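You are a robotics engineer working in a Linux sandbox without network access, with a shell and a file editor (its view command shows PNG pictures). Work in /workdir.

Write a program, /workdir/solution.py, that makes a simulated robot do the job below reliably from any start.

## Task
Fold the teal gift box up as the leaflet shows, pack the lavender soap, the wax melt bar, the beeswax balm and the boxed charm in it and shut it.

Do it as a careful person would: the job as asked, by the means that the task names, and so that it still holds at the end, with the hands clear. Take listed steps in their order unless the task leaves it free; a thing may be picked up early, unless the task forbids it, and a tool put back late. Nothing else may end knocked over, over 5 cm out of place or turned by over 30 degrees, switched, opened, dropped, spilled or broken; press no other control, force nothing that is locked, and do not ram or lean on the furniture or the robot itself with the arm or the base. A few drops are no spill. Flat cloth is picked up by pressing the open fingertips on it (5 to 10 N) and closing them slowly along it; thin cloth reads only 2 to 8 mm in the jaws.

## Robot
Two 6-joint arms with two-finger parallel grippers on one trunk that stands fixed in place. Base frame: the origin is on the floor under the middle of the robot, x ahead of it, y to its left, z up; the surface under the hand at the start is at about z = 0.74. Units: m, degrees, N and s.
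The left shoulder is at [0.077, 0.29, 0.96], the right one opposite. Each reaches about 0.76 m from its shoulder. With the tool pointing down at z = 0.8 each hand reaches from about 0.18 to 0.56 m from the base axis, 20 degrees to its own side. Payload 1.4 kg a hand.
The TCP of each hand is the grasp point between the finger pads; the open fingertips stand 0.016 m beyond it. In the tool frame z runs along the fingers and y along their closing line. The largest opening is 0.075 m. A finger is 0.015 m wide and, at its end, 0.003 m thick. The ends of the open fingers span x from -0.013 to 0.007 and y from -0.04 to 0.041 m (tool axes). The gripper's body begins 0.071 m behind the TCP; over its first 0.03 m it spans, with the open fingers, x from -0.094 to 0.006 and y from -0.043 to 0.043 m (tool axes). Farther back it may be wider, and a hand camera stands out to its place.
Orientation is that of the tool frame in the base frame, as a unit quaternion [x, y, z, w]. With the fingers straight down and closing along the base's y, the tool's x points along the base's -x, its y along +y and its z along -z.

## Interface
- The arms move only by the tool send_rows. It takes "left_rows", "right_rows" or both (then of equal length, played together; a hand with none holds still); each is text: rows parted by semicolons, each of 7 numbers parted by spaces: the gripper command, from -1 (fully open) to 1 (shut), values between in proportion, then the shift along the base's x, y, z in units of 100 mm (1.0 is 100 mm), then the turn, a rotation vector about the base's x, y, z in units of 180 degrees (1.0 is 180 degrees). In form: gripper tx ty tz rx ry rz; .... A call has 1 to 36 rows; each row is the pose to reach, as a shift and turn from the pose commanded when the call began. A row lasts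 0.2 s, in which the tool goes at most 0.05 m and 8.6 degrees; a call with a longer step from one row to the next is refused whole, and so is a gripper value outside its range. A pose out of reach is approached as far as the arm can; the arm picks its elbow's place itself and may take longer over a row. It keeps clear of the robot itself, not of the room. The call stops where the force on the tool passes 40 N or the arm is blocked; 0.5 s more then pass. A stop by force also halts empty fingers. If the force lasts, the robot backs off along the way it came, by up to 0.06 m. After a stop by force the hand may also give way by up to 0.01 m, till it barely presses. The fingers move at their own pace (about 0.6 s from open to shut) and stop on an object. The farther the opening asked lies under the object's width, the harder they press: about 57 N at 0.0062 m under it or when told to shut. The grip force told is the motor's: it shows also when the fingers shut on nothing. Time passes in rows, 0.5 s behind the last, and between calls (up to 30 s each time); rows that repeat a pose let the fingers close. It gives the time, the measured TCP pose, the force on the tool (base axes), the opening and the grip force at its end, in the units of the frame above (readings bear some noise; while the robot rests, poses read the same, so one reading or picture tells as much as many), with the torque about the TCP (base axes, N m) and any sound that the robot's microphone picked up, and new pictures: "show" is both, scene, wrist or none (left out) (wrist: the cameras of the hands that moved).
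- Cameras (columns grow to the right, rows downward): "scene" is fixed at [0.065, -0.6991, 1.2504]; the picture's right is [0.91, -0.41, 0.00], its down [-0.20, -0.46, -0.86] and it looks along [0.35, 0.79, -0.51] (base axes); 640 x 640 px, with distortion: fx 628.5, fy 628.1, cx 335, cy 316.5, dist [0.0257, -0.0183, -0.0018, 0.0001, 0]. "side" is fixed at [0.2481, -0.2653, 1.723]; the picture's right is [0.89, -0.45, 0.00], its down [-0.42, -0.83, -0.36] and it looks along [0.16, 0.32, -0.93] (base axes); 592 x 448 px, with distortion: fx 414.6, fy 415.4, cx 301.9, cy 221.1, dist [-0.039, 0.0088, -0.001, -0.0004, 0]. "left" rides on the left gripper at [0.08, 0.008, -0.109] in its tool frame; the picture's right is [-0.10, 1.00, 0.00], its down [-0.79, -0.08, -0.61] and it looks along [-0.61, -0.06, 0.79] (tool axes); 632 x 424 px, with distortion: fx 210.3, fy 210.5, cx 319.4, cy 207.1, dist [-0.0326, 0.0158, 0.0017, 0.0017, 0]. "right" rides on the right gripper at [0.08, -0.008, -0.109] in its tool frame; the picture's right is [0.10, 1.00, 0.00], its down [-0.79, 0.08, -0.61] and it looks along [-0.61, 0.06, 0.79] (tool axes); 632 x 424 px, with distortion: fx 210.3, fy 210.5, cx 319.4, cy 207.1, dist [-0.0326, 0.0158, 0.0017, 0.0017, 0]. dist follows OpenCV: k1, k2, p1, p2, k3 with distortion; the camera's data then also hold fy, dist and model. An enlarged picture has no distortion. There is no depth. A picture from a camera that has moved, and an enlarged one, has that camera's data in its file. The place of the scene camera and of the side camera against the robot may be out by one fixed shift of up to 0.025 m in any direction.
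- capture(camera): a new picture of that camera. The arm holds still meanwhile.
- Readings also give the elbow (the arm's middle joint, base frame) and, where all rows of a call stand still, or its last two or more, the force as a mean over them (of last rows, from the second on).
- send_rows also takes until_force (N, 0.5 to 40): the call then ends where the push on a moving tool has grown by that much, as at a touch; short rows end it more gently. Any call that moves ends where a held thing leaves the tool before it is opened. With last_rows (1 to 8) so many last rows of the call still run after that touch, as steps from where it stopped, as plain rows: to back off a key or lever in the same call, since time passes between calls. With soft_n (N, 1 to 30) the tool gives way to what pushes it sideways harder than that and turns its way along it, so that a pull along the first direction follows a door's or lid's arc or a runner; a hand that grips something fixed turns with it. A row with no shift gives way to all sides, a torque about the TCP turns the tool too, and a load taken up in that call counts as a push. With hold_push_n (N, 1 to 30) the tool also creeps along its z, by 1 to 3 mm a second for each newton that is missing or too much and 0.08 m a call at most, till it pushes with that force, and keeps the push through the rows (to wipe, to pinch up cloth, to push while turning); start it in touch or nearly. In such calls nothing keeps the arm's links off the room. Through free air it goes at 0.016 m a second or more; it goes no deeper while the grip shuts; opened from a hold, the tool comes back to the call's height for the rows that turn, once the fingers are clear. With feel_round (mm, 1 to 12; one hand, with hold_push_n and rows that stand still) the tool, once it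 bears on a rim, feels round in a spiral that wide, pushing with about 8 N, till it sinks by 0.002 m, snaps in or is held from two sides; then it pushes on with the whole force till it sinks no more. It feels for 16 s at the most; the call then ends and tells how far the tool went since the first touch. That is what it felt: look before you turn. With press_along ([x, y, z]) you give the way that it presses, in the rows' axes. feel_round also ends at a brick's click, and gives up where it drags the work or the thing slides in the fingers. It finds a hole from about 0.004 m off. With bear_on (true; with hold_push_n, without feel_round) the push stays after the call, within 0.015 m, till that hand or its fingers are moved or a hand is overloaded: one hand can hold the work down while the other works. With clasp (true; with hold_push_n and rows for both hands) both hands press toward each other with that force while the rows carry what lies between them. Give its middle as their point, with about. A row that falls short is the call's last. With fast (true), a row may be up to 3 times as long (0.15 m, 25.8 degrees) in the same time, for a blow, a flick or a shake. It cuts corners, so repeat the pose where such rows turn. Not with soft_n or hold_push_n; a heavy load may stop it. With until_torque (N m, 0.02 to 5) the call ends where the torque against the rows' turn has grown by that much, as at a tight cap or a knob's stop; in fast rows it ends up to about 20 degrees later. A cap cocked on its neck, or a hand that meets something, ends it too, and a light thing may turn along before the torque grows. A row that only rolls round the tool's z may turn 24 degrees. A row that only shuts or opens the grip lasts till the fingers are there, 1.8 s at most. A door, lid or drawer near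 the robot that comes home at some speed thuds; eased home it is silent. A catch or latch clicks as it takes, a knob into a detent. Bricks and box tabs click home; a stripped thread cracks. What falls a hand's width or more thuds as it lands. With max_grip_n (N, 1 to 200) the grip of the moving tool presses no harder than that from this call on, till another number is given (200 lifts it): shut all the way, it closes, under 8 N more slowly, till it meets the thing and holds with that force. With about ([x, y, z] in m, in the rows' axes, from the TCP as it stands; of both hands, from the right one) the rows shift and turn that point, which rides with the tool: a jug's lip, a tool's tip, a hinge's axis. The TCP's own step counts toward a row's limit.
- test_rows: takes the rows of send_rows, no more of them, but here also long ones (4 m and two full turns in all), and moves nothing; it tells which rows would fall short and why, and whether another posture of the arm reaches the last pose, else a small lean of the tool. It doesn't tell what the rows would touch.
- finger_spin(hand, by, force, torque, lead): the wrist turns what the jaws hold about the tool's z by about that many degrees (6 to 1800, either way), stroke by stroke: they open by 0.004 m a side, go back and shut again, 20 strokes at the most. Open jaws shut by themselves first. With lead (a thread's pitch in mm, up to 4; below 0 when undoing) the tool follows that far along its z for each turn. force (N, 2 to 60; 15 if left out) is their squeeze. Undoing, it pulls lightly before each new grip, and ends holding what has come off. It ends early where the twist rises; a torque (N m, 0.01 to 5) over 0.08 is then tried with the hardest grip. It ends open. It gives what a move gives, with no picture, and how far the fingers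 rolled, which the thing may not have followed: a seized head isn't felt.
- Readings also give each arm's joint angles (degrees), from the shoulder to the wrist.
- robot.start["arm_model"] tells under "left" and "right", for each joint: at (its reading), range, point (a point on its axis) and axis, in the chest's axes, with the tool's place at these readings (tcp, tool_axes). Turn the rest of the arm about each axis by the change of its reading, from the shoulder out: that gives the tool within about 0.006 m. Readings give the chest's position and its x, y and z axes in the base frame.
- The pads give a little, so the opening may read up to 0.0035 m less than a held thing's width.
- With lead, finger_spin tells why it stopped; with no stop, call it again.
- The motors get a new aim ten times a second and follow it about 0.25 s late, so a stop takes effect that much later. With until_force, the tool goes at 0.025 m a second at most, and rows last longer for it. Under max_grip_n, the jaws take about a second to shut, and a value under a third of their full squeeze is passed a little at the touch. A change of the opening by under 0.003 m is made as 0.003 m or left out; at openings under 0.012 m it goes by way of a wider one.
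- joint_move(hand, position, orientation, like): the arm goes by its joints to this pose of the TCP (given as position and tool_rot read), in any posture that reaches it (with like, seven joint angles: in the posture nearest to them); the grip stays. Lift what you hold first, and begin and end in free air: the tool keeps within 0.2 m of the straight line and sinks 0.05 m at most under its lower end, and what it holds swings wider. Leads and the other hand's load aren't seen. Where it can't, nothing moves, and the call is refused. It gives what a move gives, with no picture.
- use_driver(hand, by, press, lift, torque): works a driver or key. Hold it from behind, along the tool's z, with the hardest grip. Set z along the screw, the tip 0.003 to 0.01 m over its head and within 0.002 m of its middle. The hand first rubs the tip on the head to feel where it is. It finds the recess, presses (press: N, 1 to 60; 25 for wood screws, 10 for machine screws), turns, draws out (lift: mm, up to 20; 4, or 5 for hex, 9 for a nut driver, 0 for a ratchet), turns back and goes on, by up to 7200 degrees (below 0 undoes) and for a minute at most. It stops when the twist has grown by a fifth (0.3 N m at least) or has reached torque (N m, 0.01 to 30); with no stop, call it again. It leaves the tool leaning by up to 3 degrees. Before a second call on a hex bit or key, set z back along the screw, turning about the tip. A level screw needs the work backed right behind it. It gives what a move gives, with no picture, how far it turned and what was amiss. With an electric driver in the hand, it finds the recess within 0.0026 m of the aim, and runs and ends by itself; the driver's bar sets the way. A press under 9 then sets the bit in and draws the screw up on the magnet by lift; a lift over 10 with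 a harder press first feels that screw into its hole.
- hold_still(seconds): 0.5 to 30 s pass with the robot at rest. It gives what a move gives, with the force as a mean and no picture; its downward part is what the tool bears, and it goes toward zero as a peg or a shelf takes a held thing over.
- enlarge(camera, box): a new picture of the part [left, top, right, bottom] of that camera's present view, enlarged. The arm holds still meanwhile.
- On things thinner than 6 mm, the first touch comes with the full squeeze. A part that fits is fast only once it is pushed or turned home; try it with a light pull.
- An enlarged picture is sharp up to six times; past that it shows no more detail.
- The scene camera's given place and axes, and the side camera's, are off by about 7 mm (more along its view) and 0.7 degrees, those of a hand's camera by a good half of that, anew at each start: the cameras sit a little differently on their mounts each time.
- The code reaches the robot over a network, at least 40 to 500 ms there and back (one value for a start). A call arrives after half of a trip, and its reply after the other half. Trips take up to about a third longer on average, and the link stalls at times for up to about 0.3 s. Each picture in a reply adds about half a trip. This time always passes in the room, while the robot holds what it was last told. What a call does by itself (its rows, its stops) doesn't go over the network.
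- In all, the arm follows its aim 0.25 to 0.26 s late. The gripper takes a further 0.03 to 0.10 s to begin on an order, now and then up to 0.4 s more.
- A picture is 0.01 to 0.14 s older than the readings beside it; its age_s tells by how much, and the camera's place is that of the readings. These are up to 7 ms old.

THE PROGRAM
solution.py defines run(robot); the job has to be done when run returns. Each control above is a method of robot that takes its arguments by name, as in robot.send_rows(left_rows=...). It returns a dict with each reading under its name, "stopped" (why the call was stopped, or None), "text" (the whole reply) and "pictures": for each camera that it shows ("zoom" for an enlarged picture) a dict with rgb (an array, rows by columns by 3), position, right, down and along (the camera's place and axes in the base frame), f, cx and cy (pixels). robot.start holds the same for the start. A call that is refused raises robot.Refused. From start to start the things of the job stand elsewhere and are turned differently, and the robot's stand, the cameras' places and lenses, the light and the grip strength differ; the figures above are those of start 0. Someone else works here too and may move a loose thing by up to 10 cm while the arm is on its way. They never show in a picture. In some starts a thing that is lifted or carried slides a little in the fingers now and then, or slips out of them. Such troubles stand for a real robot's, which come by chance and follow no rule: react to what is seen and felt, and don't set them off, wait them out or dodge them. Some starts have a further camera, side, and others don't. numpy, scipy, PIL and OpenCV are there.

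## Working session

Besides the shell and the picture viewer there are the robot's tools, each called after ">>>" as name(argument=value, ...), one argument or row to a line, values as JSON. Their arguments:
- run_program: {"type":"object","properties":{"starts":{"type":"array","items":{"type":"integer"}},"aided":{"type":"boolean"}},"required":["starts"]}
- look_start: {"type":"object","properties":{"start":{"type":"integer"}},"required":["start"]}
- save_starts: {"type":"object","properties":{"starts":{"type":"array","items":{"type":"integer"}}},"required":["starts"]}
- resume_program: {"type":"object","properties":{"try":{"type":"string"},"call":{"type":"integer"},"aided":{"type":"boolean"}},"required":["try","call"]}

Start 0 reads:
time: 0.0
left_position: [0.3078, 0.1245, 0.9961]
left_tool_rot: [0.004, 1.0, -0.005, -0.002]
left_wrist_force: [0.1, 0.1, -0.5]
left_moment: [0.0, 0.0, -0.02]
left_opening: 0.075
left_grasp_force: 0.1
left_joint angles: [30.8, 15.1, 0.0, 83.8, 81.0, 89.4, 30.3]
left_elbow: [0.136, 0.254, 1.2149]
right_position: [0.3065, -0.1275, 0.9519]
right_tool_rot: [-0.005, 1.0, 0.005, -0.001]
right_wrist_force: [-0.6, 0.5, -0.3]
right_moment: [0.0, -0.01, -0.01]
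right_opening: 0.075
right_grasp_force: 0.0
right_joint angles: [30.5, 14.4, 0.0, 94.7, 70.7, 89.4, 29.9]
right_elbow: [0.134, -0.257, 1.216]
chest position: [0.0, 0.0001, 0.9598]
chest axes: [[1.0, 0.0, 0.0], [0.0, 1.0, 0.0], [0.0, 0.0, 1.0]]
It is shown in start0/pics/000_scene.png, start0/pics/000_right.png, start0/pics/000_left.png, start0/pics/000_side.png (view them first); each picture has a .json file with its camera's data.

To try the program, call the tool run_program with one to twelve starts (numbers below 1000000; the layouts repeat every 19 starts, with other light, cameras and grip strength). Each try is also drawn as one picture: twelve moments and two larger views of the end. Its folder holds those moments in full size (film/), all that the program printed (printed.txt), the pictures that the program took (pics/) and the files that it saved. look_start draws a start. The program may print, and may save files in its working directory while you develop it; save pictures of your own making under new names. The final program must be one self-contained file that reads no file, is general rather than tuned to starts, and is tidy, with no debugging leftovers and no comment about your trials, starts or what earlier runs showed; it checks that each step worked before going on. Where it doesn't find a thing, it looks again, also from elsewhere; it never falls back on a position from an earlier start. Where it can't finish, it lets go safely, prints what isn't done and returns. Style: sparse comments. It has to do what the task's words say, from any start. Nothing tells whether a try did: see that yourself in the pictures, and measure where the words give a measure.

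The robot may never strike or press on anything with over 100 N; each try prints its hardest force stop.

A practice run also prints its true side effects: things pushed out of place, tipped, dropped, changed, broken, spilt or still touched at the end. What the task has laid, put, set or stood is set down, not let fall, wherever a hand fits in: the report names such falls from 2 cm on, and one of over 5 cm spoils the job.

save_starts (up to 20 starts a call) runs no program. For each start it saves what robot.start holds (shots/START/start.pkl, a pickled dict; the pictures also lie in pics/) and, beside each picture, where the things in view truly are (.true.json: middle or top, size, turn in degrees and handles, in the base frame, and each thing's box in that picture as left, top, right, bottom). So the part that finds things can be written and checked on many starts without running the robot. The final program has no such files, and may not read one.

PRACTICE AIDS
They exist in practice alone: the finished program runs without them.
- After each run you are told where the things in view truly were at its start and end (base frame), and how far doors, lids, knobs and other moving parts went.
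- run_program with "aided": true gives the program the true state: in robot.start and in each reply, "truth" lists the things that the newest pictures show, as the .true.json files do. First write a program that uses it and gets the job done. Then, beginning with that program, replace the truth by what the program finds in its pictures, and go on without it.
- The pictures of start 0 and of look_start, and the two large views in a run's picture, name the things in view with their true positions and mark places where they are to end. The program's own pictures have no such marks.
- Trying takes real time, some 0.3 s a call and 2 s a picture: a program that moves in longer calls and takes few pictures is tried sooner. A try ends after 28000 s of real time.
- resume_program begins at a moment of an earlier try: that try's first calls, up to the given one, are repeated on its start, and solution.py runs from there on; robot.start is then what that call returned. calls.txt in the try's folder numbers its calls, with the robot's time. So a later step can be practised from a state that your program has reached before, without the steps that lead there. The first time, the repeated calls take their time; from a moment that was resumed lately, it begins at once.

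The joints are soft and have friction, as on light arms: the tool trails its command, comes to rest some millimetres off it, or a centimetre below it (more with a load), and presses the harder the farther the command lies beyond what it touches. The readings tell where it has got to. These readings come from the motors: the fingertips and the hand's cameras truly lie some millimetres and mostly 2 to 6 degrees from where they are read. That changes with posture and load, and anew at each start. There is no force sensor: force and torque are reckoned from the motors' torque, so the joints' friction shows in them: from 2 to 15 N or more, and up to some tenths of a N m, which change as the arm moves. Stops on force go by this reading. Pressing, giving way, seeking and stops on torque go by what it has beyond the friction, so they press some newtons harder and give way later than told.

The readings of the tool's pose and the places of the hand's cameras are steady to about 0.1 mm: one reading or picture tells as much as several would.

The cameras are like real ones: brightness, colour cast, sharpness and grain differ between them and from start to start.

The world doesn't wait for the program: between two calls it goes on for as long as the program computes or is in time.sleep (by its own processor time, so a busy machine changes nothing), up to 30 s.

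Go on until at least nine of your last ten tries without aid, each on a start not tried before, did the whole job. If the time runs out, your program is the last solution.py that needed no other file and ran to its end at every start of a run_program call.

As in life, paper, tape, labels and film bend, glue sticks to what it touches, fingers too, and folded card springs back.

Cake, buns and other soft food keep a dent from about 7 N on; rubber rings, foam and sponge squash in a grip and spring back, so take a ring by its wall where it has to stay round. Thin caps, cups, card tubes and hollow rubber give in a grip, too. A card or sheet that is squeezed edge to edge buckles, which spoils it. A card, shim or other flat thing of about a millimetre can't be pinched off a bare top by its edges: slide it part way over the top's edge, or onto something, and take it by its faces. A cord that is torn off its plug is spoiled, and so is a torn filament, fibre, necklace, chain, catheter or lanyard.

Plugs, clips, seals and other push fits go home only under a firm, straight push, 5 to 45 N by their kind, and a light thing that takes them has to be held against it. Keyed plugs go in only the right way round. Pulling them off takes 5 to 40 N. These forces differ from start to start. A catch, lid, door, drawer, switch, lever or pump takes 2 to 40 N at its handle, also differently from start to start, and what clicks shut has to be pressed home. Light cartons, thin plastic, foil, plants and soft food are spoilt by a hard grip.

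```bash
cd /workdir; ls -laR . | head -100; nproc; free -g; python3 -c "import numpy, scipy, cv2, PIL; print(numpy.__version__, scipy.__version__, cv2.__version__, PIL.__version__)"
```

```text
.:
total 16
drwxr-xr-x  4 agent agent 4096 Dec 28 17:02 .
drwxr-xr-x 22 root  root  4096 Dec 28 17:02 ..
drwxr-xr-x  2 agent agent 4096 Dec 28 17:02 pics
drwxr-xr-x  3 agent agent 4096 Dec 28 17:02 start0

./pics:
total 8
drwxr-xr-x 2 agent agent 4096 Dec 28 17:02 .
drwxr-xr-x 4 agent agent 4096 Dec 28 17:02 ..

./start0:
total 12
drwxr-xr-x 3 agent agent 4096 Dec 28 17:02 .
drwxr-xr-x 4 agent agent 4096 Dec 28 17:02 ..
drwxr-xr-x 2 agent agent 4096 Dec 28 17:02 pics

./start0/pics:
total 1756
drwxr-xr-x 2 agent agent   4096 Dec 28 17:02 .
drwxr-xr-x 3 agent agent   4096 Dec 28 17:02 ..
-rw-r--r-- 1 agent agent    276 Jan  1  1970 000_left.json
-rw-r--r-- 1 agent agent 346607 Jan  1  1970 000_left.png
-rw-r--r-- 1 agent agent    273 Jan  1  1970 000_right.json
-rw-r--r-- 1 agent agent 329992 Jan  1  1970 000_right.png
-rw-r--r-- 1 agent agent    275 Jan  1  1970 000_scene.json
-rw-r--r-- 1 agent agent 635407 Jan  1  1970 000_scene.png
-rw-r--r-- 1 agent agent    274 Jan  1  1970 000_side.json
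-rw-r--r-- 1 agent agent 453264 Jan  1  1970 000_side.png
2
               total        used        free      shared  buff/cache   available
Mem:               3           0           3           0           0           3
Swap:              0           0           0
2.3.5 1.16.1 4.12.0 12.3.0
```

View /workdir/start0/pics/000_scene.png

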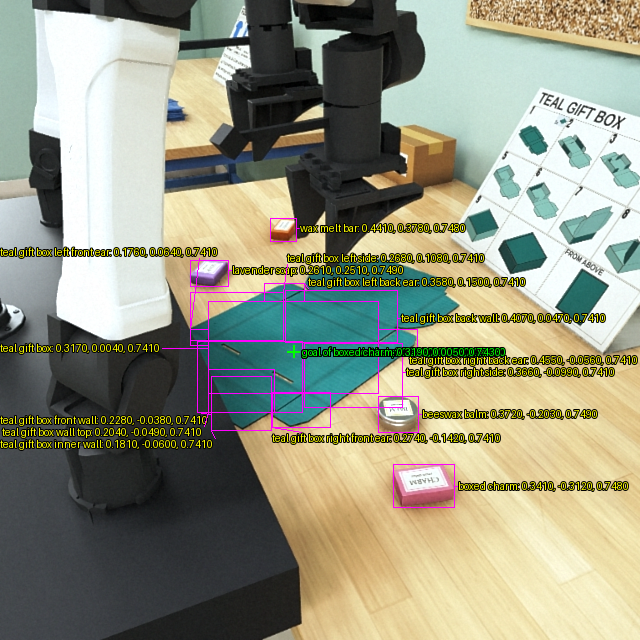

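View /workdir/start0/pics/000_right.png

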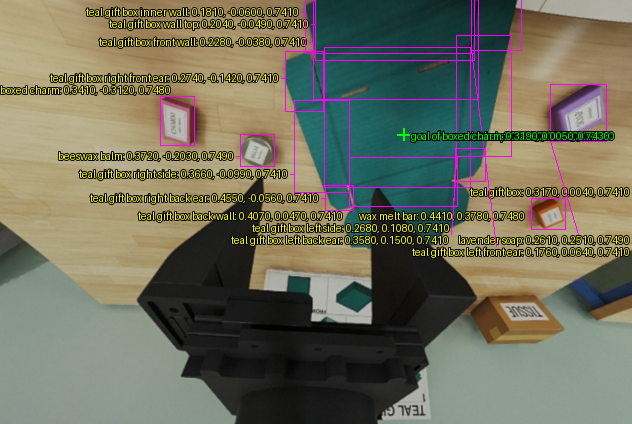

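View /workdir/start0/pics/000_left.png

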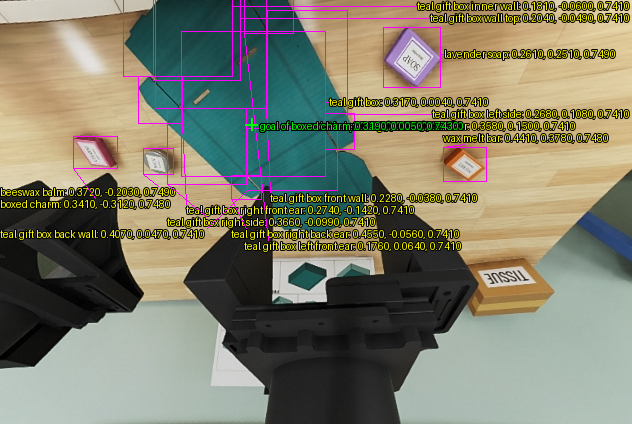

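View /workdir/start0/pics/000_side.png

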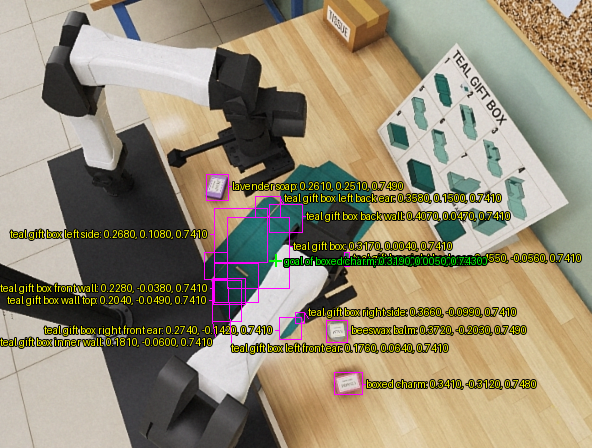

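>>> save_starts(
  starts=[0,1,2,3,4,5,6,7,8,9,10,11,12,13,14,15,16,17,18],
)

```text
shots/0: start.pkl, pics/000_scene.true.json, pics/000_right.true.json, pics/000_left.true.json, pics/000_side.true.json
shots/1: start.pkl, pics/000_scene.true.json, pics/000_right.true.json, pics/000_left.true.json, pics/000_side.true.json
shots/2: start.pkl, pics/000_scene.true.json, pics/000_right.true.json, pics/000_left.true.json, pics/000_side.true.json
shots/3: start.pkl, pics/000_scene.true.json, pics/000_right.true.json, pics/000_left.true.json, pics/000_side.true.json
shots/4: start.pkl, pics/000_scene.true.json, pics/000_right.true.json, pics/000_left.true.json, pics/000_side.true.json
shots/5: start.pkl, pics/000_scene.true.json, pics/000_right.true.json, pics/000_left.true.json, pics/000_side.true.json
shots/6: start.pkl, pics/000_scene.true.json, pics/000_right.true.json, pics/000_left.true.json, pics/000_side.true.json
shots/7: start.pkl, pics/000_scene.true.json, pics/000_right.true.json, pics/000_left.true.json, pics/000_side.true.json
shots/8: start.pkl, pics/000_scene.true.json, pics/000_right.true.json, pics/000_left.true.json, pics/000_side.true.json
shots/9: start.pkl, pics/000_scene.true.json, pics/000_right.true.json, pics/000_left.true.json, pics/000_side.true.json
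shots/10: start.pkl, pics/000_scene.true.json, pics/000_right.true.json, pics/000_left.true.json, pics/000_side.true.json
shots/11: start.pkl, pics/000_scene.true.json, pics/000_right.true.json, pics/000_left.true.json, pics/000_side.true.json
shots/12: start.pkl, pics/000_scene.true.json, pics/000_right.true.json, pics/000_left.true.json, pics/000_side.true.json
shots/13: start.pkl, pics/000_scene.true.json, pics/000_right.true.json, pics/000_left.true.json, pics/000_side.true.json
shots/14: start.pkl, pics/000_scene.true.json, pics/000_right.true.json, pics/000_left.true.json, pics/000_side.true.json
shots/15: start.pkl, pics/000_scene.true.json, pics/000_right.true.json, pics/000_left.true.json, pics/000_side.true.json
shots/16: start.pkl, pics/000_scene.true.json, pics/000_right.true.json, pics/000_left.true.json, pics/000_side.true.json
shots/17: start.pkl, pics/000_scene.true.json, pics/000_right.true.json, pics/000_left.true.json, pics/000_side.true.json
shots/18: start.pkl, pics/000_scene.true.json, pics/000_right.true.json, pics/000_left.true.json, pics/000_side.true.json
```

```bash
cd /workdir; cat start0/pics/*.json; ls -R shots | head -40
```

```text
{"position": [0.2268, 0.1337, 1.106], "right": [0.1071, 0.9942, -0.0108], "down": [0.7875, -0.0782, 0.6114], "along": [0.6069, -0.074, -0.7913], "f": 210.3, "cx": 319.4, "cy": 207.1, "fy": 210.5, "dist": [-0.0326, 0.0158, 0.0017, 0.0017, 0], "model": "radial", "age_s": 0.037}{"position": [0.2255, -0.1369, 1.0622], "right": [-0.1071, 0.9942, 0.0106], "down": [0.7862, 0.0782, 0.613], "along": [0.6086, 0.0739, -0.79], "f": 210.3, "cx": 319.4, "cy": 207.1, "fy": 210.5, "dist": [-0.0326, 0.0158, 0.0017, 0.0017, 0], "model": "radial", "age_s": 0.02}{"position": [0.065, -0.6991, 1.2504], "right": [0.914, -0.4057, 0.0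], "down": [-0.2049, -0.4617, -0.863], "along": [0.3501, 0.7888, -0.5051], "f": 628.5, "cx": 335.0, "cy": 316.5, "fy": 628.1, "dist": [0.0257, -0.0183, -0.0018, 0.0001, 0], "model": "radial", "age_s": 0.086}{"position": [0.2481, -0.2653, 1.723], "right": [0.8939, -0.4482, 0.0], "down": [-0.4177, -0.833, -0.3629], "along": [0.1627, 0.3244, -0.9318], "f": 414.6, "cx": 301.9, "cy": 221.1, "fy": 415.4, "dist": [-0.039, 0.0088, -0.001, -0.0004, 0], "model": "radial", "age_s": 0.09}shots:
0
1
10
11
12
13
14
15
16
17
18
2
3
4
5
6
7
8
9

shots/0:
pics
start.pkl

shots/0/pics:
000_left.json
000_left.png
000_left.true.json
000_right.json
000_right.png
000_right.true.json
000_scene.json
000_scene.png
000_scene.true.json
000_side.json
000_side.png
000_side.true.json

shots/1:
```

```bash
cd /workdir; cat shots/0/pics/000_scene.true.json; echo; python3 -c "
import pickle
d=pickle.load(open('shots/0/start.pkl','rb'))
for k,v in d.items():
    if k=='pictures':
        for c,p in v.items(): print(c,{a:(b.shape if hasattr(b,'shape') else b) for a,b in p.items()})
    else: print(k,repr(v))
"
```

```text
{"time_s": 0.0, "things": [{"name": "teal gift box", "centre": [0.317, 0.004, 0.741], "size": [0.183, 0.153, 0.003], "yaw": -65.0, "tilt": 0, "foot_top_z": [0.74, 0.743], "box": [208, 301, 378, 393]}, {"name": "lavender soap", "centre": [0.261, 0.251, 0.749], "size": [0.064, 0.044, 0.018], "yaw": -127.0, "tilt": 0, "foot_top_z": [0.74, 0.758], "box": [190, 260, 228, 286]}, {"name": "teal gift box inside", "top": [0.319, 0.005, 0.743], "size": [0.156, 0.116], "yaw": -65.0}, {"name": "wax melt bar", "centre": [0.441, 0.378, 0.748], "size": [0.07, 0.036, 0.017], "yaw": -127.0, "tilt": 0, "foot_top_z": [0.74, 0.757], "box": [270, 218, 296, 241]}, {"name": "beeswax balm", "centre": [0.372,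 -0.203, 0.749], "size": [0.047, 0.047, 0.018], "yaw": 160.0, "tilt": 0, "foot_top_z": [0.74, 0.758], "box": [378, 396, 418, 432]}, {"name": "boxed charm", "centre": [0.341, -0.312, 0.748], "size": [0.054, 0.036, 0.016], "yaw": 166.0, "tilt": 0, "foot_top_z": [0.74, 0.756], "box": [393, 464, 454, 507]}, {"name": "teal gift box right front ear", "centre": [0.274, -0.142, 0.741], "handles": [[0.252, -0.148, 0.741]], "moves": "turns", "axis": [-0.43, 0.9, 0.0], "pivot": [0.3, -0.131, 0.741], "now": -0.0, "shut_open": [90.0, 0.0], "box": [272, 392, 330, 427]}, {"name": "teal gift box right side", "centre": [0.366, -0.099, 0.741], "moves": "turns", "axis": [-0.9, -0.43, 0.0], "pivot": [0.356, -0.078, 0.741], "now": 0.0, "shut_open": [90.0, 0.0], "box": [304, 343, 402, 407]}, {"name": "teal gift box front wall", "centre": [0.228, -0.038, 0.741], "moves": "turns", "axis": [-0.43, 0.9, 0.0], "pivot": [0.248, -0.028, 0.741], "now": -0.0, "shut_open": [90.0, 0.0], "box": [197, 341, 302, 412]}, {"name": "teal gift box wall top", "centre": [0.204, -0.049, 0.741], "moves": "turns", "axis": [-0.43, 0.9, 0.0], "pivot": [0.207, -0.048, 0.741], "now": -0.0, "shut_open": [90.0, 0.0], "box": [208, 369, 274, 412]}, {"name": "teal gift box inner wall", "centre": [0.181, -0.06, 0.741], "handles": [[0.168, -0.066, 0.741]], "moves": "turns", "axis": [-0.43, 0.9, 0.0], "pivot": [0.201, -0.051, 0.741], "now": -0.0, "shut_open": [90.0, 0.0], "box": [211, 376, 271, 430]}, {"name": "teal gift box left side", "centre": [0.268, 0.108, 0.741], "moves": "turns", "axis": [0.9, 0.43, 0.0], "pivot": [0.278, 0.087, 0.741], "now": 0.0, "shut_open": [90.0, 0.0], "box": [190, 292, 283, 340]}, {"name": "teal gift box left back ear", "centre": [0.358, 0.15, 0.741], "handles": [[0.379, 0.149, 0.741]], "moves": "turns",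 "axis": [0.43, -0.9, 0.0], "pivot": [0.334, 0.139, 0.741], "now": 0.0, "shut_open": [90.0, 0.0], "box": [264, 283, 304, 301]}, {"name": "teal gift box right back ear", "centre": [0.455, -0.056, 0.741], "handles": [[0.471, -0.044, 0.741]], "moves": "turns", "axis": [0.43, -0.9, 0.0], "pivot": [0.433, -0.068, 0.741], "now": 0.0, "shut_open": [90.0, 0.0], "box": [378, 329, 417, 354]}, {"name": "teal gift box back wall", "centre": [0.407, 0.047, 0.741], "moves": "turns", "axis": [0.43, -0.9, 0.0], "pivot": [0.386, 0.037, 0.741], "now": -0.0, "shut_open": [90.0, 0.0], "box": [285, 290, 397, 342]}, {"name": "teal gift box left front ear", "centre": [0.176, 0.064, 0.741], "handles": [[0.16, 0.046, 0.741]], "moves": "turns", "axis": [-0.43, 0.9, 0.0], "pivot": [0.202, 0.077, 0.741], "now": -0.0, "shut_open": [90.0, 0.0], "box": [190, 329, 208, 345]}]}
stopped None
text 'time: 0.0\nleft_position: [0.3078, 0.1245, 0.9961]\nleft_tool_rot: [0.004, 1.0, -0.005, -0.002]\nleft_wrist_force: [0.1, 0.1, -0.5]\nleft_moment: [0.0, 0.0, -0.02]\nleft_opening: 0.075\nleft_grasp_force: 0.1\nleft_joint angles: [30.8, 15.1, 0.0, 83.8, 81.0, 89.4, 30.3]\nleft_elbow: [0.136, 0.254, 1.2149]\nright_position: [0.3065, -0.1275, 0.9519]\nright_tool_rot: [-0.005, 1.0, 0.005, -0.001]\nright_wrist_force: [-0.6, 0.5, -0.3]\nright_moment: [0.0, -0.01, -0.01]\nright_opening: 0.075\nright_grasp_force: 0.0\nright_joint angles: [30.5, 14.4, 0.0, 94.7, 70.7, 89.4, 29.9]\nright_elbow: [0.134, -0.257, 1.216]\nchest position: [0.0, 0.0001, 0.9598]\nchest axes: [[1.0, 0.0, 0.0], [0.0, 1.0, 0.0], [0.0, 0.0, 1.0]]'
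time 0.0
left_position [0.3078, 0.1245, 0.9961]
left_tool_rot [0.004, 1.0, -0.005, -0.002]
left_wrist_force [0.1, 0.1, -0.5]
left_moment [0.0, 0.0, -0.02]
left_opening 0.075
left_grasp_force 0.1
left_joint angles [30.8, 15.1, 0.0, 83.8, 81.0, 89.4, 30.3]
left_elbow [0.136, 0.254, 1.2149]
right_position [0.3065, -0.1275, 0.9519]
right_tool_rot [-0.005, 1.0, 0.005, -0.001]
right_wrist_force [-0.6, 0.5, -0.3]
right_moment [0.0, -0.01, -0.01]
right_opening 0.075
right_grasp_force 0.0
right_joint angles [30.5, 14.4, 0.0, 94.7, 70.7, 89.4, 29.9]
right_elbow [0.134, -0.257, 1.216]
chest position [0.0, 0.0001, 0.9598]
chest axes [[1.0, 0.0, 0.0], [0.0, 1.0, 0.0], [0.0, 0.0, 1.0]]
scene {'position': (3,), 'right': (3,), 'down': (3,), 'along': (3,), 'f': 628.5, 'cx': 335.0, 'cy': 316.5, 'fy': 628.1, 'dist': (5,), 'model': 'radial', 'age_s': 0.086, 'rgb': (640, 640, 3)}
right {'position': (3,), 'right': (3,), 'down': (3,), 'along': (3,), 'f': 210.3, 'cx': 319.4, 'cy': 207.1, 'fy': 210.5, 'dist': (5,), 'model': 'radial', 'age_s': 0.02, 'rgb': (424, 632, 3)}
left {'position': (3,), 'right': (3,), 'down': (3,), 'along': (3,), 'f': 210.3, 'cx': 319.4, 'cy': 207.1, 'fy': 210.5, 'dist': (5,), 'model': 'radial', 'age_s': 0.037, 'rgb': (424, 632, 3)}
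side {'position': (3,), 'right': (3,), 'down': (3,), 'along': (3,), 'f': 414.6, 'cx': 301.9, 'cy': 221.1, 'fy': 415.4, 'dist': (5,), 'model': 'radial', 'age_s': 0.09, 'rgb': (448, 592, 3)}
arm_model {'left': {'at': [30.79, 15.14, 0.0, 83.76, 80.98, 89.38, 30.26], 'range': [[-148.0, 173.0], [-88.0, 118.0], [0.0, 0.0], [2.0, 175.0], [-88.0, 88.0], [2.0, 178.0], [-118.0, 118.0]], 'point': [[0.06, 0.3, -0.0409], [0.0772, 0.2897, 0.0], [0.0772, 0.2897, 0.0], [0.1364, 0.2544, 0.2548], [0.3523, 0.1258, 0.2762], [0.3864, 0.1055, 0.2023], [0.3523, 0.1253, 0.1669]], 'axis': [[0.0, 0.0, -1.0], [0.5119, 0.859, 0.0], [0.0, 0.0, 0.0], [0.5119, 0.859, 0.0], [0.5119, 0.859, 0.0], [0.859, -0.5119, 0.0021], [0.0037, 0.0103, 0.9999]], 'slides': [False, False, False, False, False, False, False], 'tcp': [0.3078, 0.1244, 0.0361], 'tool_axes': [[-1.0, 0.0093, 0.0036], [0.0093, 0.9999, -0.0103], [-0.0037, -0.0103, -0.9999]]}, 'right': {'at': [30.46, 14.41, 0.0, 94.69, 70.65, 89.4, 29.88], 'range': [[-148.0, 173.0], [-88.0, 118.0], [0.0, 0.0], [2.0, 175.0], [-88.0, 88.0], [2.0, 178.0], [-118.0, 118.0]], 'point': [[0.06, -0.3, -0.0409], [0.0772, -0.2898, 0.0], [0.0772, -0.2898, 0.0], [0.1339, -0.2565, 0.2557], [0.3503, -0.1292, 0.2322], [0.3847, -0.1091, 0.1584], [0.3506, -0.1287, 0.1229]], 'axis': [[0.0, 0.0, 1.0], [-0.5069, 0.862, 0.0], [0.0, 0.0, 0.0], [-0.5069, 0.862, 0.0], [-0.5069, 0.862, 0.0], [-0.862, -0.5069, -0.0043], [-0.0016, 0.0112, -0.9999]], 'slides': [False, False, False, False, False, False, False], 'tcp': [0.3064, -0.1277, -0.008], 'tool_axes': [[-1.0, -0.0101, 0.0014], [-0.01, 0.9999, 0.0112], [-0.0016, 0.0112, -0.9999]]}}
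```

View /workdir/shots/0/pics/000_scene.png

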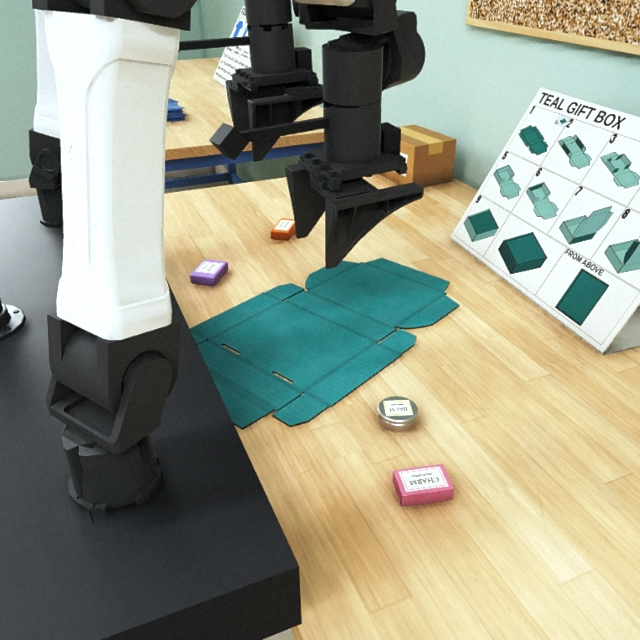

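```bash
cd /workdir; python3 -c "
import json,glob,pickle
from PIL import Image
ims=[]
for s in range(19):
    th={}
    for f in glob.glob(f'shots/{s}/pics/*.true.json'):
        for t in json.load(open(f))['things']: th[t['name']]=t
    print('START',s, sorted(x.split('_')[-1][:-4] for x in glob.glob(f'shots/{s}/pics/*.png')))
    for n,t in th.items():
        if 'moves' not in t: print('   ',n,t.get('centre',t.get('top')),t['size'],t['yaw'])
    ims.append(Image.open(f'shots/{s}/pics/000_scene.png').resize((400,400)))
W=Image.new('RGB',(2000,1600))
for i,im in enumerate(ims): W.paste(im,((i%5)*400,(i//5)*400))
W.save('/tmp/all.png')
"
cat shots/0/pics/000_side.true.json | python3 -c "
import json,sys
for t in json.load(sys.stdin)['things']: print(t)"
```

```text
START 0 ['left', 'right', 'scene', 'side']
    teal gift box [0.317, 0.004, 0.741] [0.183, 0.153, 0.003] -65.0
    lavender soap [0.261, 0.251, 0.749] [0.064, 0.044, 0.018] -127.0
    teal gift box inside [0.319, 0.005, 0.743] [0.156, 0.116] -65.0
    wax melt bar [0.441, 0.378, 0.748] [0.07, 0.036, 0.017] -127.0
    beeswax balm [0.372, -0.203, 0.749] [0.047, 0.047, 0.018] 160.0
    boxed charm [0.341, -0.312, 0.748] [0.054, 0.036, 0.016] 166.0
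START 1 ['left', 'right', 'scene', 'side']
    teal gift box [0.321, 0.095, 0.741] [0.183, 0.153, 0.003] -108.0
    lavender soap [0.514, 0.29, 0.749] [0.064, 0.044, 0.018] 64.0
    teal gift box inside [0.323, 0.095, 0.743] [0.156, 0.116] -108.0
    wax melt bar [0.379, 0.326, 0.748] [0.07, 0.036, 0.017] -154.0
    beeswax balm [0.261, -0.265, 0.749] [0.047, 0.047, 0.018] -57.0
    boxed charm [0.303, -0.178, 0.748] [0.054, 0.036, 0.016] -28.0
START 2 ['left', 'right', 'scene', 'side']
    teal gift box [0.392, -0.037, 0.741] [0.183, 0.153, 0.003] 110.0
    lavender soap [0.286, 0.209, 0.749] [0.064, 0.044, 0.018] 164.0
    teal gift box inside [0.39, -0.038, 0.743] [0.156, 0.116] 110.0
    wax melt bar [0.603, 0.116, 0.748] [0.07, 0.036, 0.017] -96.0
    beeswax balm [0.43, -0.444, 0.749] [0.047, 0.047, 0.018] -173.0
    boxed charm [0.622, -0.157, 0.748] [0.054, 0.036, 0.016] 121.0
START 3 ['left', 'right', 'scene', 'side']
    teal gift box [0.512, 0.178, 0.741] [0.183, 0.153, 0.003] 81.0
    lavender soap [0.413, 0.386, 0.749] [0.064, 0.044, 0.018] 7.0
    teal gift box inside [0.51, 0.178, 0.743] [0.156, 0.116] 81.0
    wax melt bar [0.531, 0.382, 0.748] [0.07, 0.036, 0.017] -126.0
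    beeswax balm [0.708, 0.029, 0.749] [0.047, 0.047, 0.018] 81.0
    boxed charm [0.396, -0.087, 0.748] [0.054, 0.036, 0.016] -54.0
START 4 ['left', 'right', 'scene', 'side']
    teal gift box [0.482, 0.142, 0.741] [0.183, 0.153, 0.003] -80.0
    lavender soap [0.374, 0.319, 0.749] [0.064, 0.044, 0.018] -54.0
    teal gift box inside [0.483, 0.142, 0.743] [0.156, 0.116] -80.0
    wax melt bar [0.449, 0.444, 0.748] [0.07, 0.036, 0.017] 8.0
    beeswax balm [0.573, -0.12, 0.749] [0.047, 0.047, 0.018] -119.0
    boxed charm [0.439, -0.072, 0.748] [0.054, 0.036, 0.016] 48.0
START 5 ['left', 'right', 'scene', 'side']
    teal gift box [0.455, 0.135, 0.741] [0.183, 0.153, 0.003] 160.0
    lavender soap [0.278, 0.155, 0.749] [0.064, 0.044, 0.018] 156.0
    teal gift box inside [0.454, 0.134, 0.743] [0.156, 0.116] 160.0
    wax melt bar [0.326, 0.434, 0.748] [0.07, 0.036, 0.017] -28.0
    beeswax balm [0.262, -0.348, 0.749] [0.047, 0.047, 0.018] -55.0
    boxed charm [0.308, -0.193, 0.748] [0.054, 0.036, 0.016] 180.0
START 6 ['left', 'right', 'scene', 'side']
    teal gift box [0.386, -0.015, 0.741] [0.183, 0.153, 0.003] -100.0
    lavender soap [0.34, 0.211, 0.749] [0.064, 0.044, 0.018] -44.0
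    teal gift box inside [0.388, -0.015, 0.743] [0.156, 0.116] -100.0
    wax melt bar [0.445, 0.23, 0.748] [0.07, 0.036, 0.017] -3.0
    beeswax balm [0.358, -0.214, 0.749] [0.047, 0.047, 0.018] -13.0
    boxed charm [0.567, -0.224, 0.748] [0.054, 0.036, 0.016] -34.0
START 7 ['left', 'right', 'scene', 'side']
    teal gift box [0.457, 0.132, 0.741] [0.183, 0.153, 0.003] -113.0
    lavender soap [0.707, 0.303, 0.749] [0.064, 0.044, 0.018] 79.0
    teal gift box inside [0.459, 0.132, 0.743] [0.156, 0.116] -113.0
    wax melt bar [0.43, 0.363, 0.748] [0.07, 0.036, 0.017] 57.0
    beeswax balm [0.419, -0.232, 0.749] [0.047, 0.047, 0.018] 100.0
    boxed charm [0.402, -0.069, 0.748] [0.054, 0.036, 0.016] -81.0
START 8 ['left', 'right', 'scene', 'side']
    teal gift box [0.431, 0.062, 0.741] [0.183, 0.153, 0.003] -120.0
    lavender soap [0.514, 0.23, 0.749] [0.064, 0.044, 0.018] 2.0
    teal gift box inside [0.433, 0.061, 0.743] [0.156, 0.116] -120.0
    wax melt bar [0.505, 0.354, 0.748] [0.07, 0.036, 0.017] 85.0
    beeswax balm [0.339, -0.151, 0.749] [0.047, 0.047, 0.018] -134.0
    boxed charm [0.564, -0.248, 0.748] [0.054, 0.036, 0.016] -47.0
START 9 ['left', 'right', 'scene', 'side']
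    teal gift box [0.475, 0.052, 0.741] [0.183, 0.153, 0.003] 114.0
    lavender soap [0.36, 0.277, 0.749] [0.064, 0.044, 0.018] -22.0
    teal gift box inside [0.473, 0.052, 0.743] [0.156, 0.116] 114.0
    wax melt bar [0.355, 0.432, 0.748] [0.07, 0.036, 0.017] -111.0
    beeswax balm [0.566, -0.187, 0.749] [0.047, 0.047, 0.018] -43.0
    boxed charm [0.474, -0.262, 0.748] [0.054, 0.036, 0.016] 74.0
START 10 ['left', 'right', 'scene', 'side']
    teal gift box [0.395, -0.013, 0.741] [0.183, 0.153, 0.003] -127.0
    lavender soap [0.383, 0.273, 0.749] [0.064, 0.044, 0.018] -148.0
    teal gift box inside [0.397, -0.014, 0.743] [0.156, 0.116] -127.0
    wax melt bar [0.566, 0.121, 0.748] [0.07, 0.036, 0.017] 25.0
    beeswax balm [0.548, -0.384, 0.749] [0.047, 0.047, 0.018] 138.0
    boxed charm [0.321, -0.274, 0.748] [0.054, 0.036, 0.016] -143.0
START 11 ['left', 'right', 'scene', 'side']
    teal gift box [0.321, -0.014, 0.741] [0.183, 0.153, 0.003] -98.0
    lavender soap [0.537, 0.291, 0.749] [0.064, 0.044, 0.018] 97.0
    teal gift box inside [0.323, -0.014, 0.743] [0.156, 0.116] -98.0
    wax melt bar [0.45, 0.259, 0.748] [0.07, 0.036, 0.017] 10.0
    beeswax balm [0.235, -0.243, 0.749] [0.047, 0.047, 0.018] 24.0
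    boxed charm [0.4, -0.397, 0.748] [0.054, 0.036, 0.016] -47.0
START 12 ['left', 'right', 'scene', 'side']
    teal gift box [0.451, 0.06, 0.741] [0.183, 0.153, 0.003] 68.0
    lavender soap [0.318, 0.307, 0.749] [0.064, 0.044, 0.018] 5.0
    teal gift box inside [0.449, 0.061, 0.743] [0.156, 0.116] 68.0
    wax melt bar [0.65, 0.221, 0.748] [0.07, 0.036, 0.017] 50.0
    beeswax balm [0.53, -0.179, 0.749] [0.047, 0.047, 0.018] 113.0
    boxed charm [0.385, -0.249, 0.748] [0.054, 0.036, 0.016] -9.0
START 13 ['left', 'right', 'scene', 'side']
    teal gift box [0.313, -0.028, 0.741] [0.183, 0.153, 0.003] -66.0
    lavender soap [0.403, 0.256, 0.749] [0.064, 0.044, 0.018] -150.0
    teal gift box inside [0.315, -0.027, 0.743] [0.156, 0.116] -66.0
    wax melt bar [0.209, 0.185, 0.748] [0.07, 0.036, 0.017] -75.0
    beeswax balm [0.231, -0.285, 0.749] [0.047, 0.047, 0.018] 94.0
    boxed charm [0.389, -0.203, 0.748] [0.054, 0.036, 0.016] 86.0
START 14 ['left', 'right', 'scene', 'side']
    teal gift box [0.39, -0.075, 0.741] [0.183, 0.153, 0.003] 121.0
    lavender soap [0.35, 0.122, 0.749] [0.064, 0.044, 0.018] 35.0
    teal gift box inside [0.388, -0.076, 0.743] [0.156, 0.116] 121.0
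    wax melt bar [0.276, 0.219, 0.748] [0.07, 0.036, 0.017] 133.0
    beeswax balm [0.405, -0.414, 0.749] [0.047, 0.047, 0.018] 173.0
    boxed charm [0.376, -0.304, 0.748] [0.054, 0.036, 0.016] -64.0
START 15 ['left', 'right', 'scene', 'side']
    teal gift box [0.397, 0.058, 0.741] [0.183, 0.153, 0.003] -101.0
    lavender soap [0.335, 0.296, 0.749] [0.064, 0.044, 0.018] 76.0
    teal gift box inside [0.399, 0.058, 0.743] [0.156, 0.116] -101.0
    wax melt bar [0.584, 0.235, 0.748] [0.07, 0.036, 0.017] -92.0
    beeswax balm [0.302, -0.153, 0.749] [0.047, 0.047, 0.018] -6.0
    boxed charm [0.344, -0.28, 0.748] [0.054, 0.036, 0.016] -56.0
START 16 ['left', 'right', 'scene', 'side']
    teal gift box [0.451, 0.058, 0.741] [0.183, 0.153, 0.003] -82.0
    lavender soap [0.328, 0.288, 0.749] [0.064, 0.044, 0.018] -68.0
    teal gift box inside [0.452, 0.058, 0.743] [0.156, 0.116] -82.0
    wax melt bar [0.422, 0.271, 0.748] [0.07, 0.036, 0.017] 2.0
    beeswax balm [0.467, -0.134, 0.749] [0.047, 0.047, 0.018] 49.0
    boxed charm [0.282, -0.126, 0.748] [0.054, 0.036, 0.016] -81.0
START 17 ['left', 'right', 'scene', 'side']
    teal gift box [0.385, -0.099, 0.741] [0.183, 0.153, 0.003] -98.0
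    lavender soap [0.408, 0.215, 0.749] [0.064, 0.044, 0.018] 133.0
    teal gift box inside [0.386, -0.099, 0.743] [0.156, 0.116] -98.0
    wax melt bar [0.526, 0.164, 0.748] [0.07, 0.036, 0.017] -101.0
    beeswax balm [0.377, -0.405, 0.749] [0.047, 0.047, 0.018] 98.0
    boxed charm [0.496, -0.374, 0.748] [0.054, 0.036, 0.016] 131.0
START 18 ['left', 'right', 'scene', 'side']
    teal gift box [0.355, -0.111, 0.741] [0.183, 0.153, 0.003] -101.0
    lavender soap [0.336, 0.12, 0.749] [0.064, 0.044, 0.018] 60.0
    teal gift box inside [0.357, -0.112, 0.743] [0.156, 0.116] -101.0
    wax melt bar [0.526, 0.078, 0.748] [0.07, 0.036, 0.017] -99.0
    beeswax balm [0.238, -0.351, 0.749] [0.047, 0.047, 0.018] -151.0
    boxed charm [0.493, -0.354, 0.748] [0.054, 0.036, 0.016] 60.0
{'name': 'teal gift box', 'centre': [0.317, 0.004, 0.741], 'size': [0.183, 0.153, 0.003], 'yaw': -65.0, 'tilt': 0, 'foot_top_z': [0.74, 0.743], 'box': [227, 217, 289, 288]}
{'name': 'lavender soap', 'centre': [0.261, 0.251, 0.749], 'size': [0.064, 0.044, 0.018], 'yaw': -127.0, 'tilt': 0, 'foot_top_z': [0.74, 0.758], 'box': [206, 174, 228, 200]}
{'name': 'teal gift box inside', 'top': [0.319, 0.005, 0.743], 'size': [0.156, 0.116], 'yaw': -65.0}
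{'name': 'wax melt bar', 'centre': [0.441, 0.378, 0.748], 'size': [0.07, 0.036, 0.017], 'yaw': -127.0, 'tilt': 0, 'foot_top_z': [0.74, 0.757]}
{'name': 'beeswax balm', 'centre': [0.372, -0.203, 0.749], 'size': [0.047, 0.047, 0.018], 'yaw': 160.0, 'tilt': 0, 'foot_top_z': [0.74, 0.758], 'box': [326, 320, 347, 342]}
{'name': 'boxed charm', 'centre': [0.341, -0.312, 0.748], 'size': [0.054, 0.036, 0.016], 'yaw': 166.0, 'tilt': 0, 'foot_top_z': [0.74, 0.756], 'box': [334, 372, 362, 394]}
{'name': 'teal gift box right front ear', 'centre': [0.274, -0.142, 0.741], 'handles': [[0.252, -0.148, 0.741]], 'moves': 'turns', 'axis': [-0.43, 0.9, 0.0], 'pivot': [0.3, -0.131, 0.741], 'now': -0.0, 'shut_open': [90.0, 0.0], 'box': [279, 317, 301, 339]}
{'name': 'teal gift box right side', 'centre': [0.366, -0.099, 0.741], 'moves': 'turns', 'axis': [-0.9, -0.43, 0.0], 'pivot': [0.356, -0.078, 0.741], 'now': 0.0, 'shut_open': [90.0, 0.0], 'box': [295, 312, 304, 323]}
{'name': 'teal gift box front wall', 'centre': [0.228, -0.038, 0.741], 'moves': 'turns', 'axis': [-0.43, 0.9, 0.0], 'pivot': [0.248, -0.028, 0.741], 'now': -0.0, 'shut_open': [90.0, 0.0], 'box': [214, 263, 258, 302]}
{'name': 'teal gift box wall top', 'centre': [0.204, -0.049, 0.741], 'moves': 'turns', 'axis': [-0.43, 0.9, 0.0], 'pivot': [0.207, -0.048, 0.741], 'now': -0.0, 'shut_open': [90.0, 0.0], 'box': [213, 278, 245, 304]}
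{'name': 'teal gift box inner wall', 'centre': [0.181, -0.06, 0.741], 'handles': [[0.168, -0.066, 0.741]], 'moves': 'turns', 'axis': [-0.43, 0.9, 0.0], 'pivot': [0.201, -0.051, 0.741], 'now': -0.0, 'shut_open': [90.0, 0.0], 'box': [212, 280, 241, 321]}
{'name': 'teal gift box left side', 'centre': [0.268, 0.108, 0.741], 'moves': 'turns', 'axis': [0.9, 0.43, 0.0], 'pivot': [0.278, 0.087, 0.741], 'now': 0.0, 'shut_open': [90.0, 0.0], 'box': [214, 208, 267, 262]}
{'name': 'teal gift box left back ear', 'centre': [0.358, 0.15, 0.741], 'handles': [[0.379, 0.149, 0.741]], 'moves': 'turns', 'axis': [0.43, -0.9, 0.0], 'pivot': [0.334, 0.139, 0.741], 'now': 0.0, 'shut_open': [90.0, 0.0], 'box': [255, 196, 280, 217]}
{'name': 'teal gift box right back ear', 'centre': [0.455, -0.056, 0.741], 'handles': [[0.471, -0.044, 0.741]], 'moves': 'turns', 'axis': [0.43, -0.9, 0.0], 'pivot': [0.433, -0.068, 0.741], 'now': 0.0, 'shut_open': [90.0, 0.0], 'box': [344, 252, 349, 266]}
{'name': 'teal gift box back wall', 'centre': [0.407, 0.047, 0.741], 'moves': 'turns', 'axis': [0.43, -0.9, 0.0], 'pivot': [0.386, 0.037, 0.741], 'now': -0.0, 'shut_open': [90.0, 0.0], 'box': [269, 204, 302, 232]}
{'name': 'teal gift box left front ear', 'centre': [0.176, 0.064, 0.741], 'handles': [[0.16, 0.046, 0.741]], 'moves': 'turns', 'axis': [-0.43, 0.9, 0.0], 'pivot': [0.202, 0.077, 0.741], 'now': -0.0, 'shut_open': [90.0, 0.0], 'box': [204, 252, 227, 279]}
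```

View /tmp/all.png

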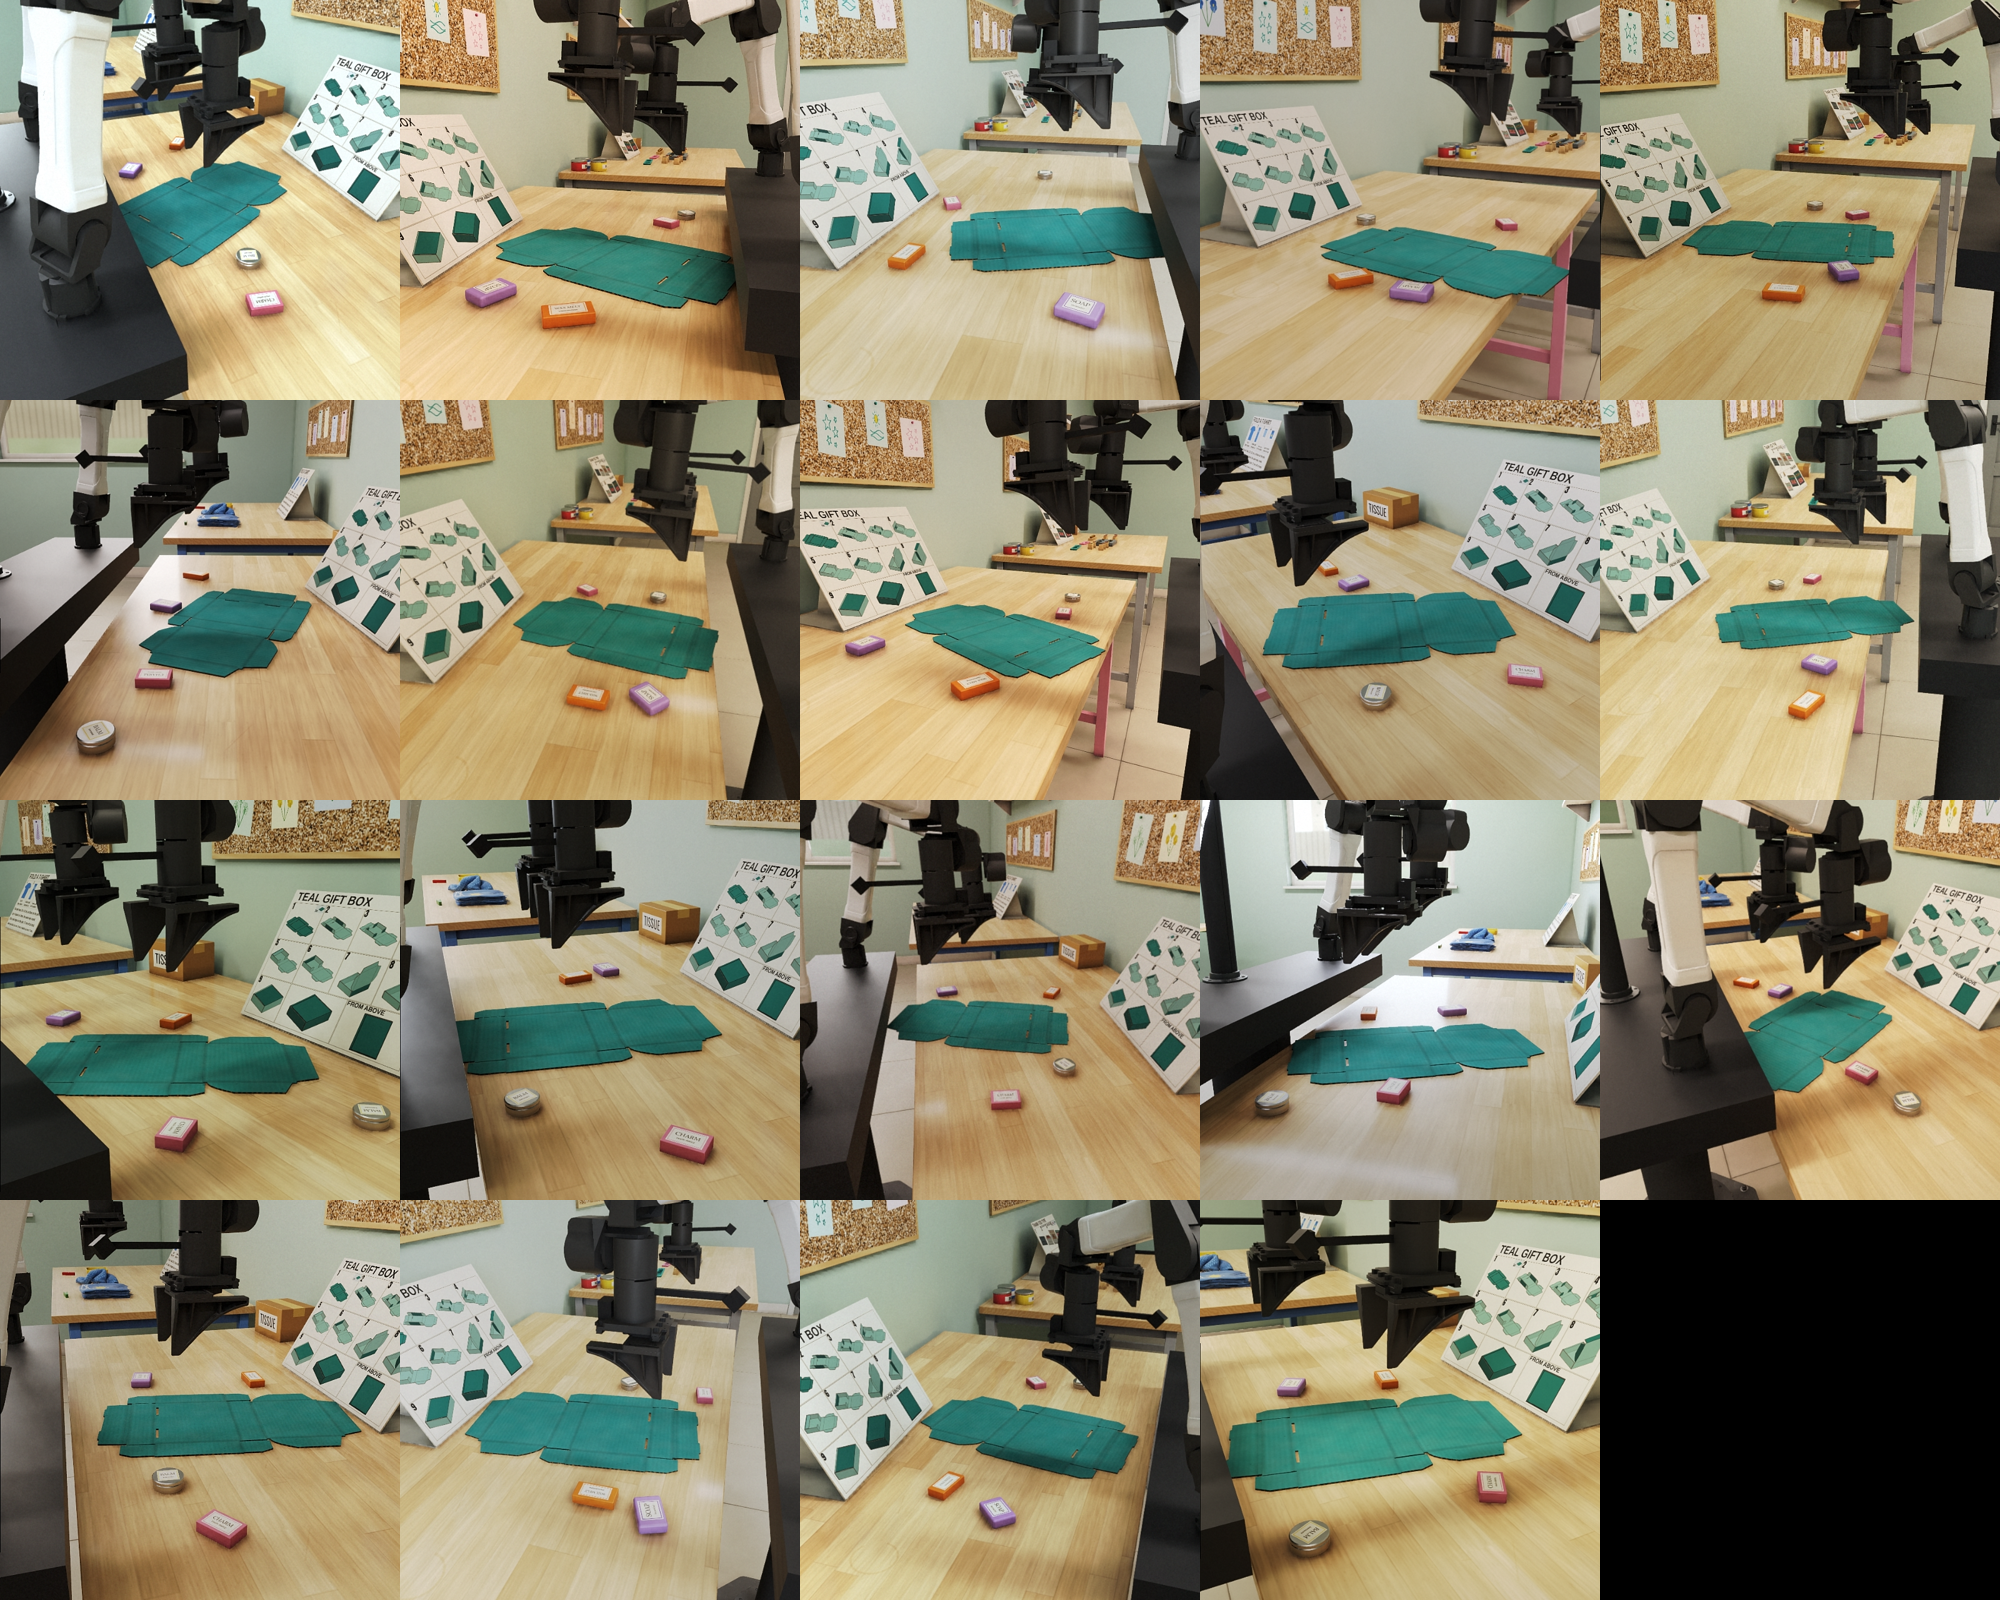

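```bash
cd /workdir; cat > solution.py <<'E'
def run(robot):
    print([a for a in dir(robot) if not a.startswith('_')])
    for t in robot.start.get('truth',[]): print(t)
    rows=';'.join(f'-1 {-0.05*i} {0.25*i} {0.1*i} 0 0 0' for i in range(1,9))
    rows2=';'.join(f'-1 {-0.05*i} {-0.25*i} {0.1*i} 0 0 0' for i in range(1,9))
    r=robot.send_rows(left_rows=rows,right_rows=rows2,show='both')
    print(r['text']); print(r.keys())
    for t in r.get('truth',[]): print(t)
    r=robot.enlarge(camera='scene',box=[430,60,640,330])
    print(r['text'])
    r=robot.enlarge(camera='side',box=[370,30,590,280])
    r=robot.capture(camera='side')
    print(r['text'])
    r=robot.enlarge(camera='side',box=[180,140,420,380])
E
```

```text
(no output)
```

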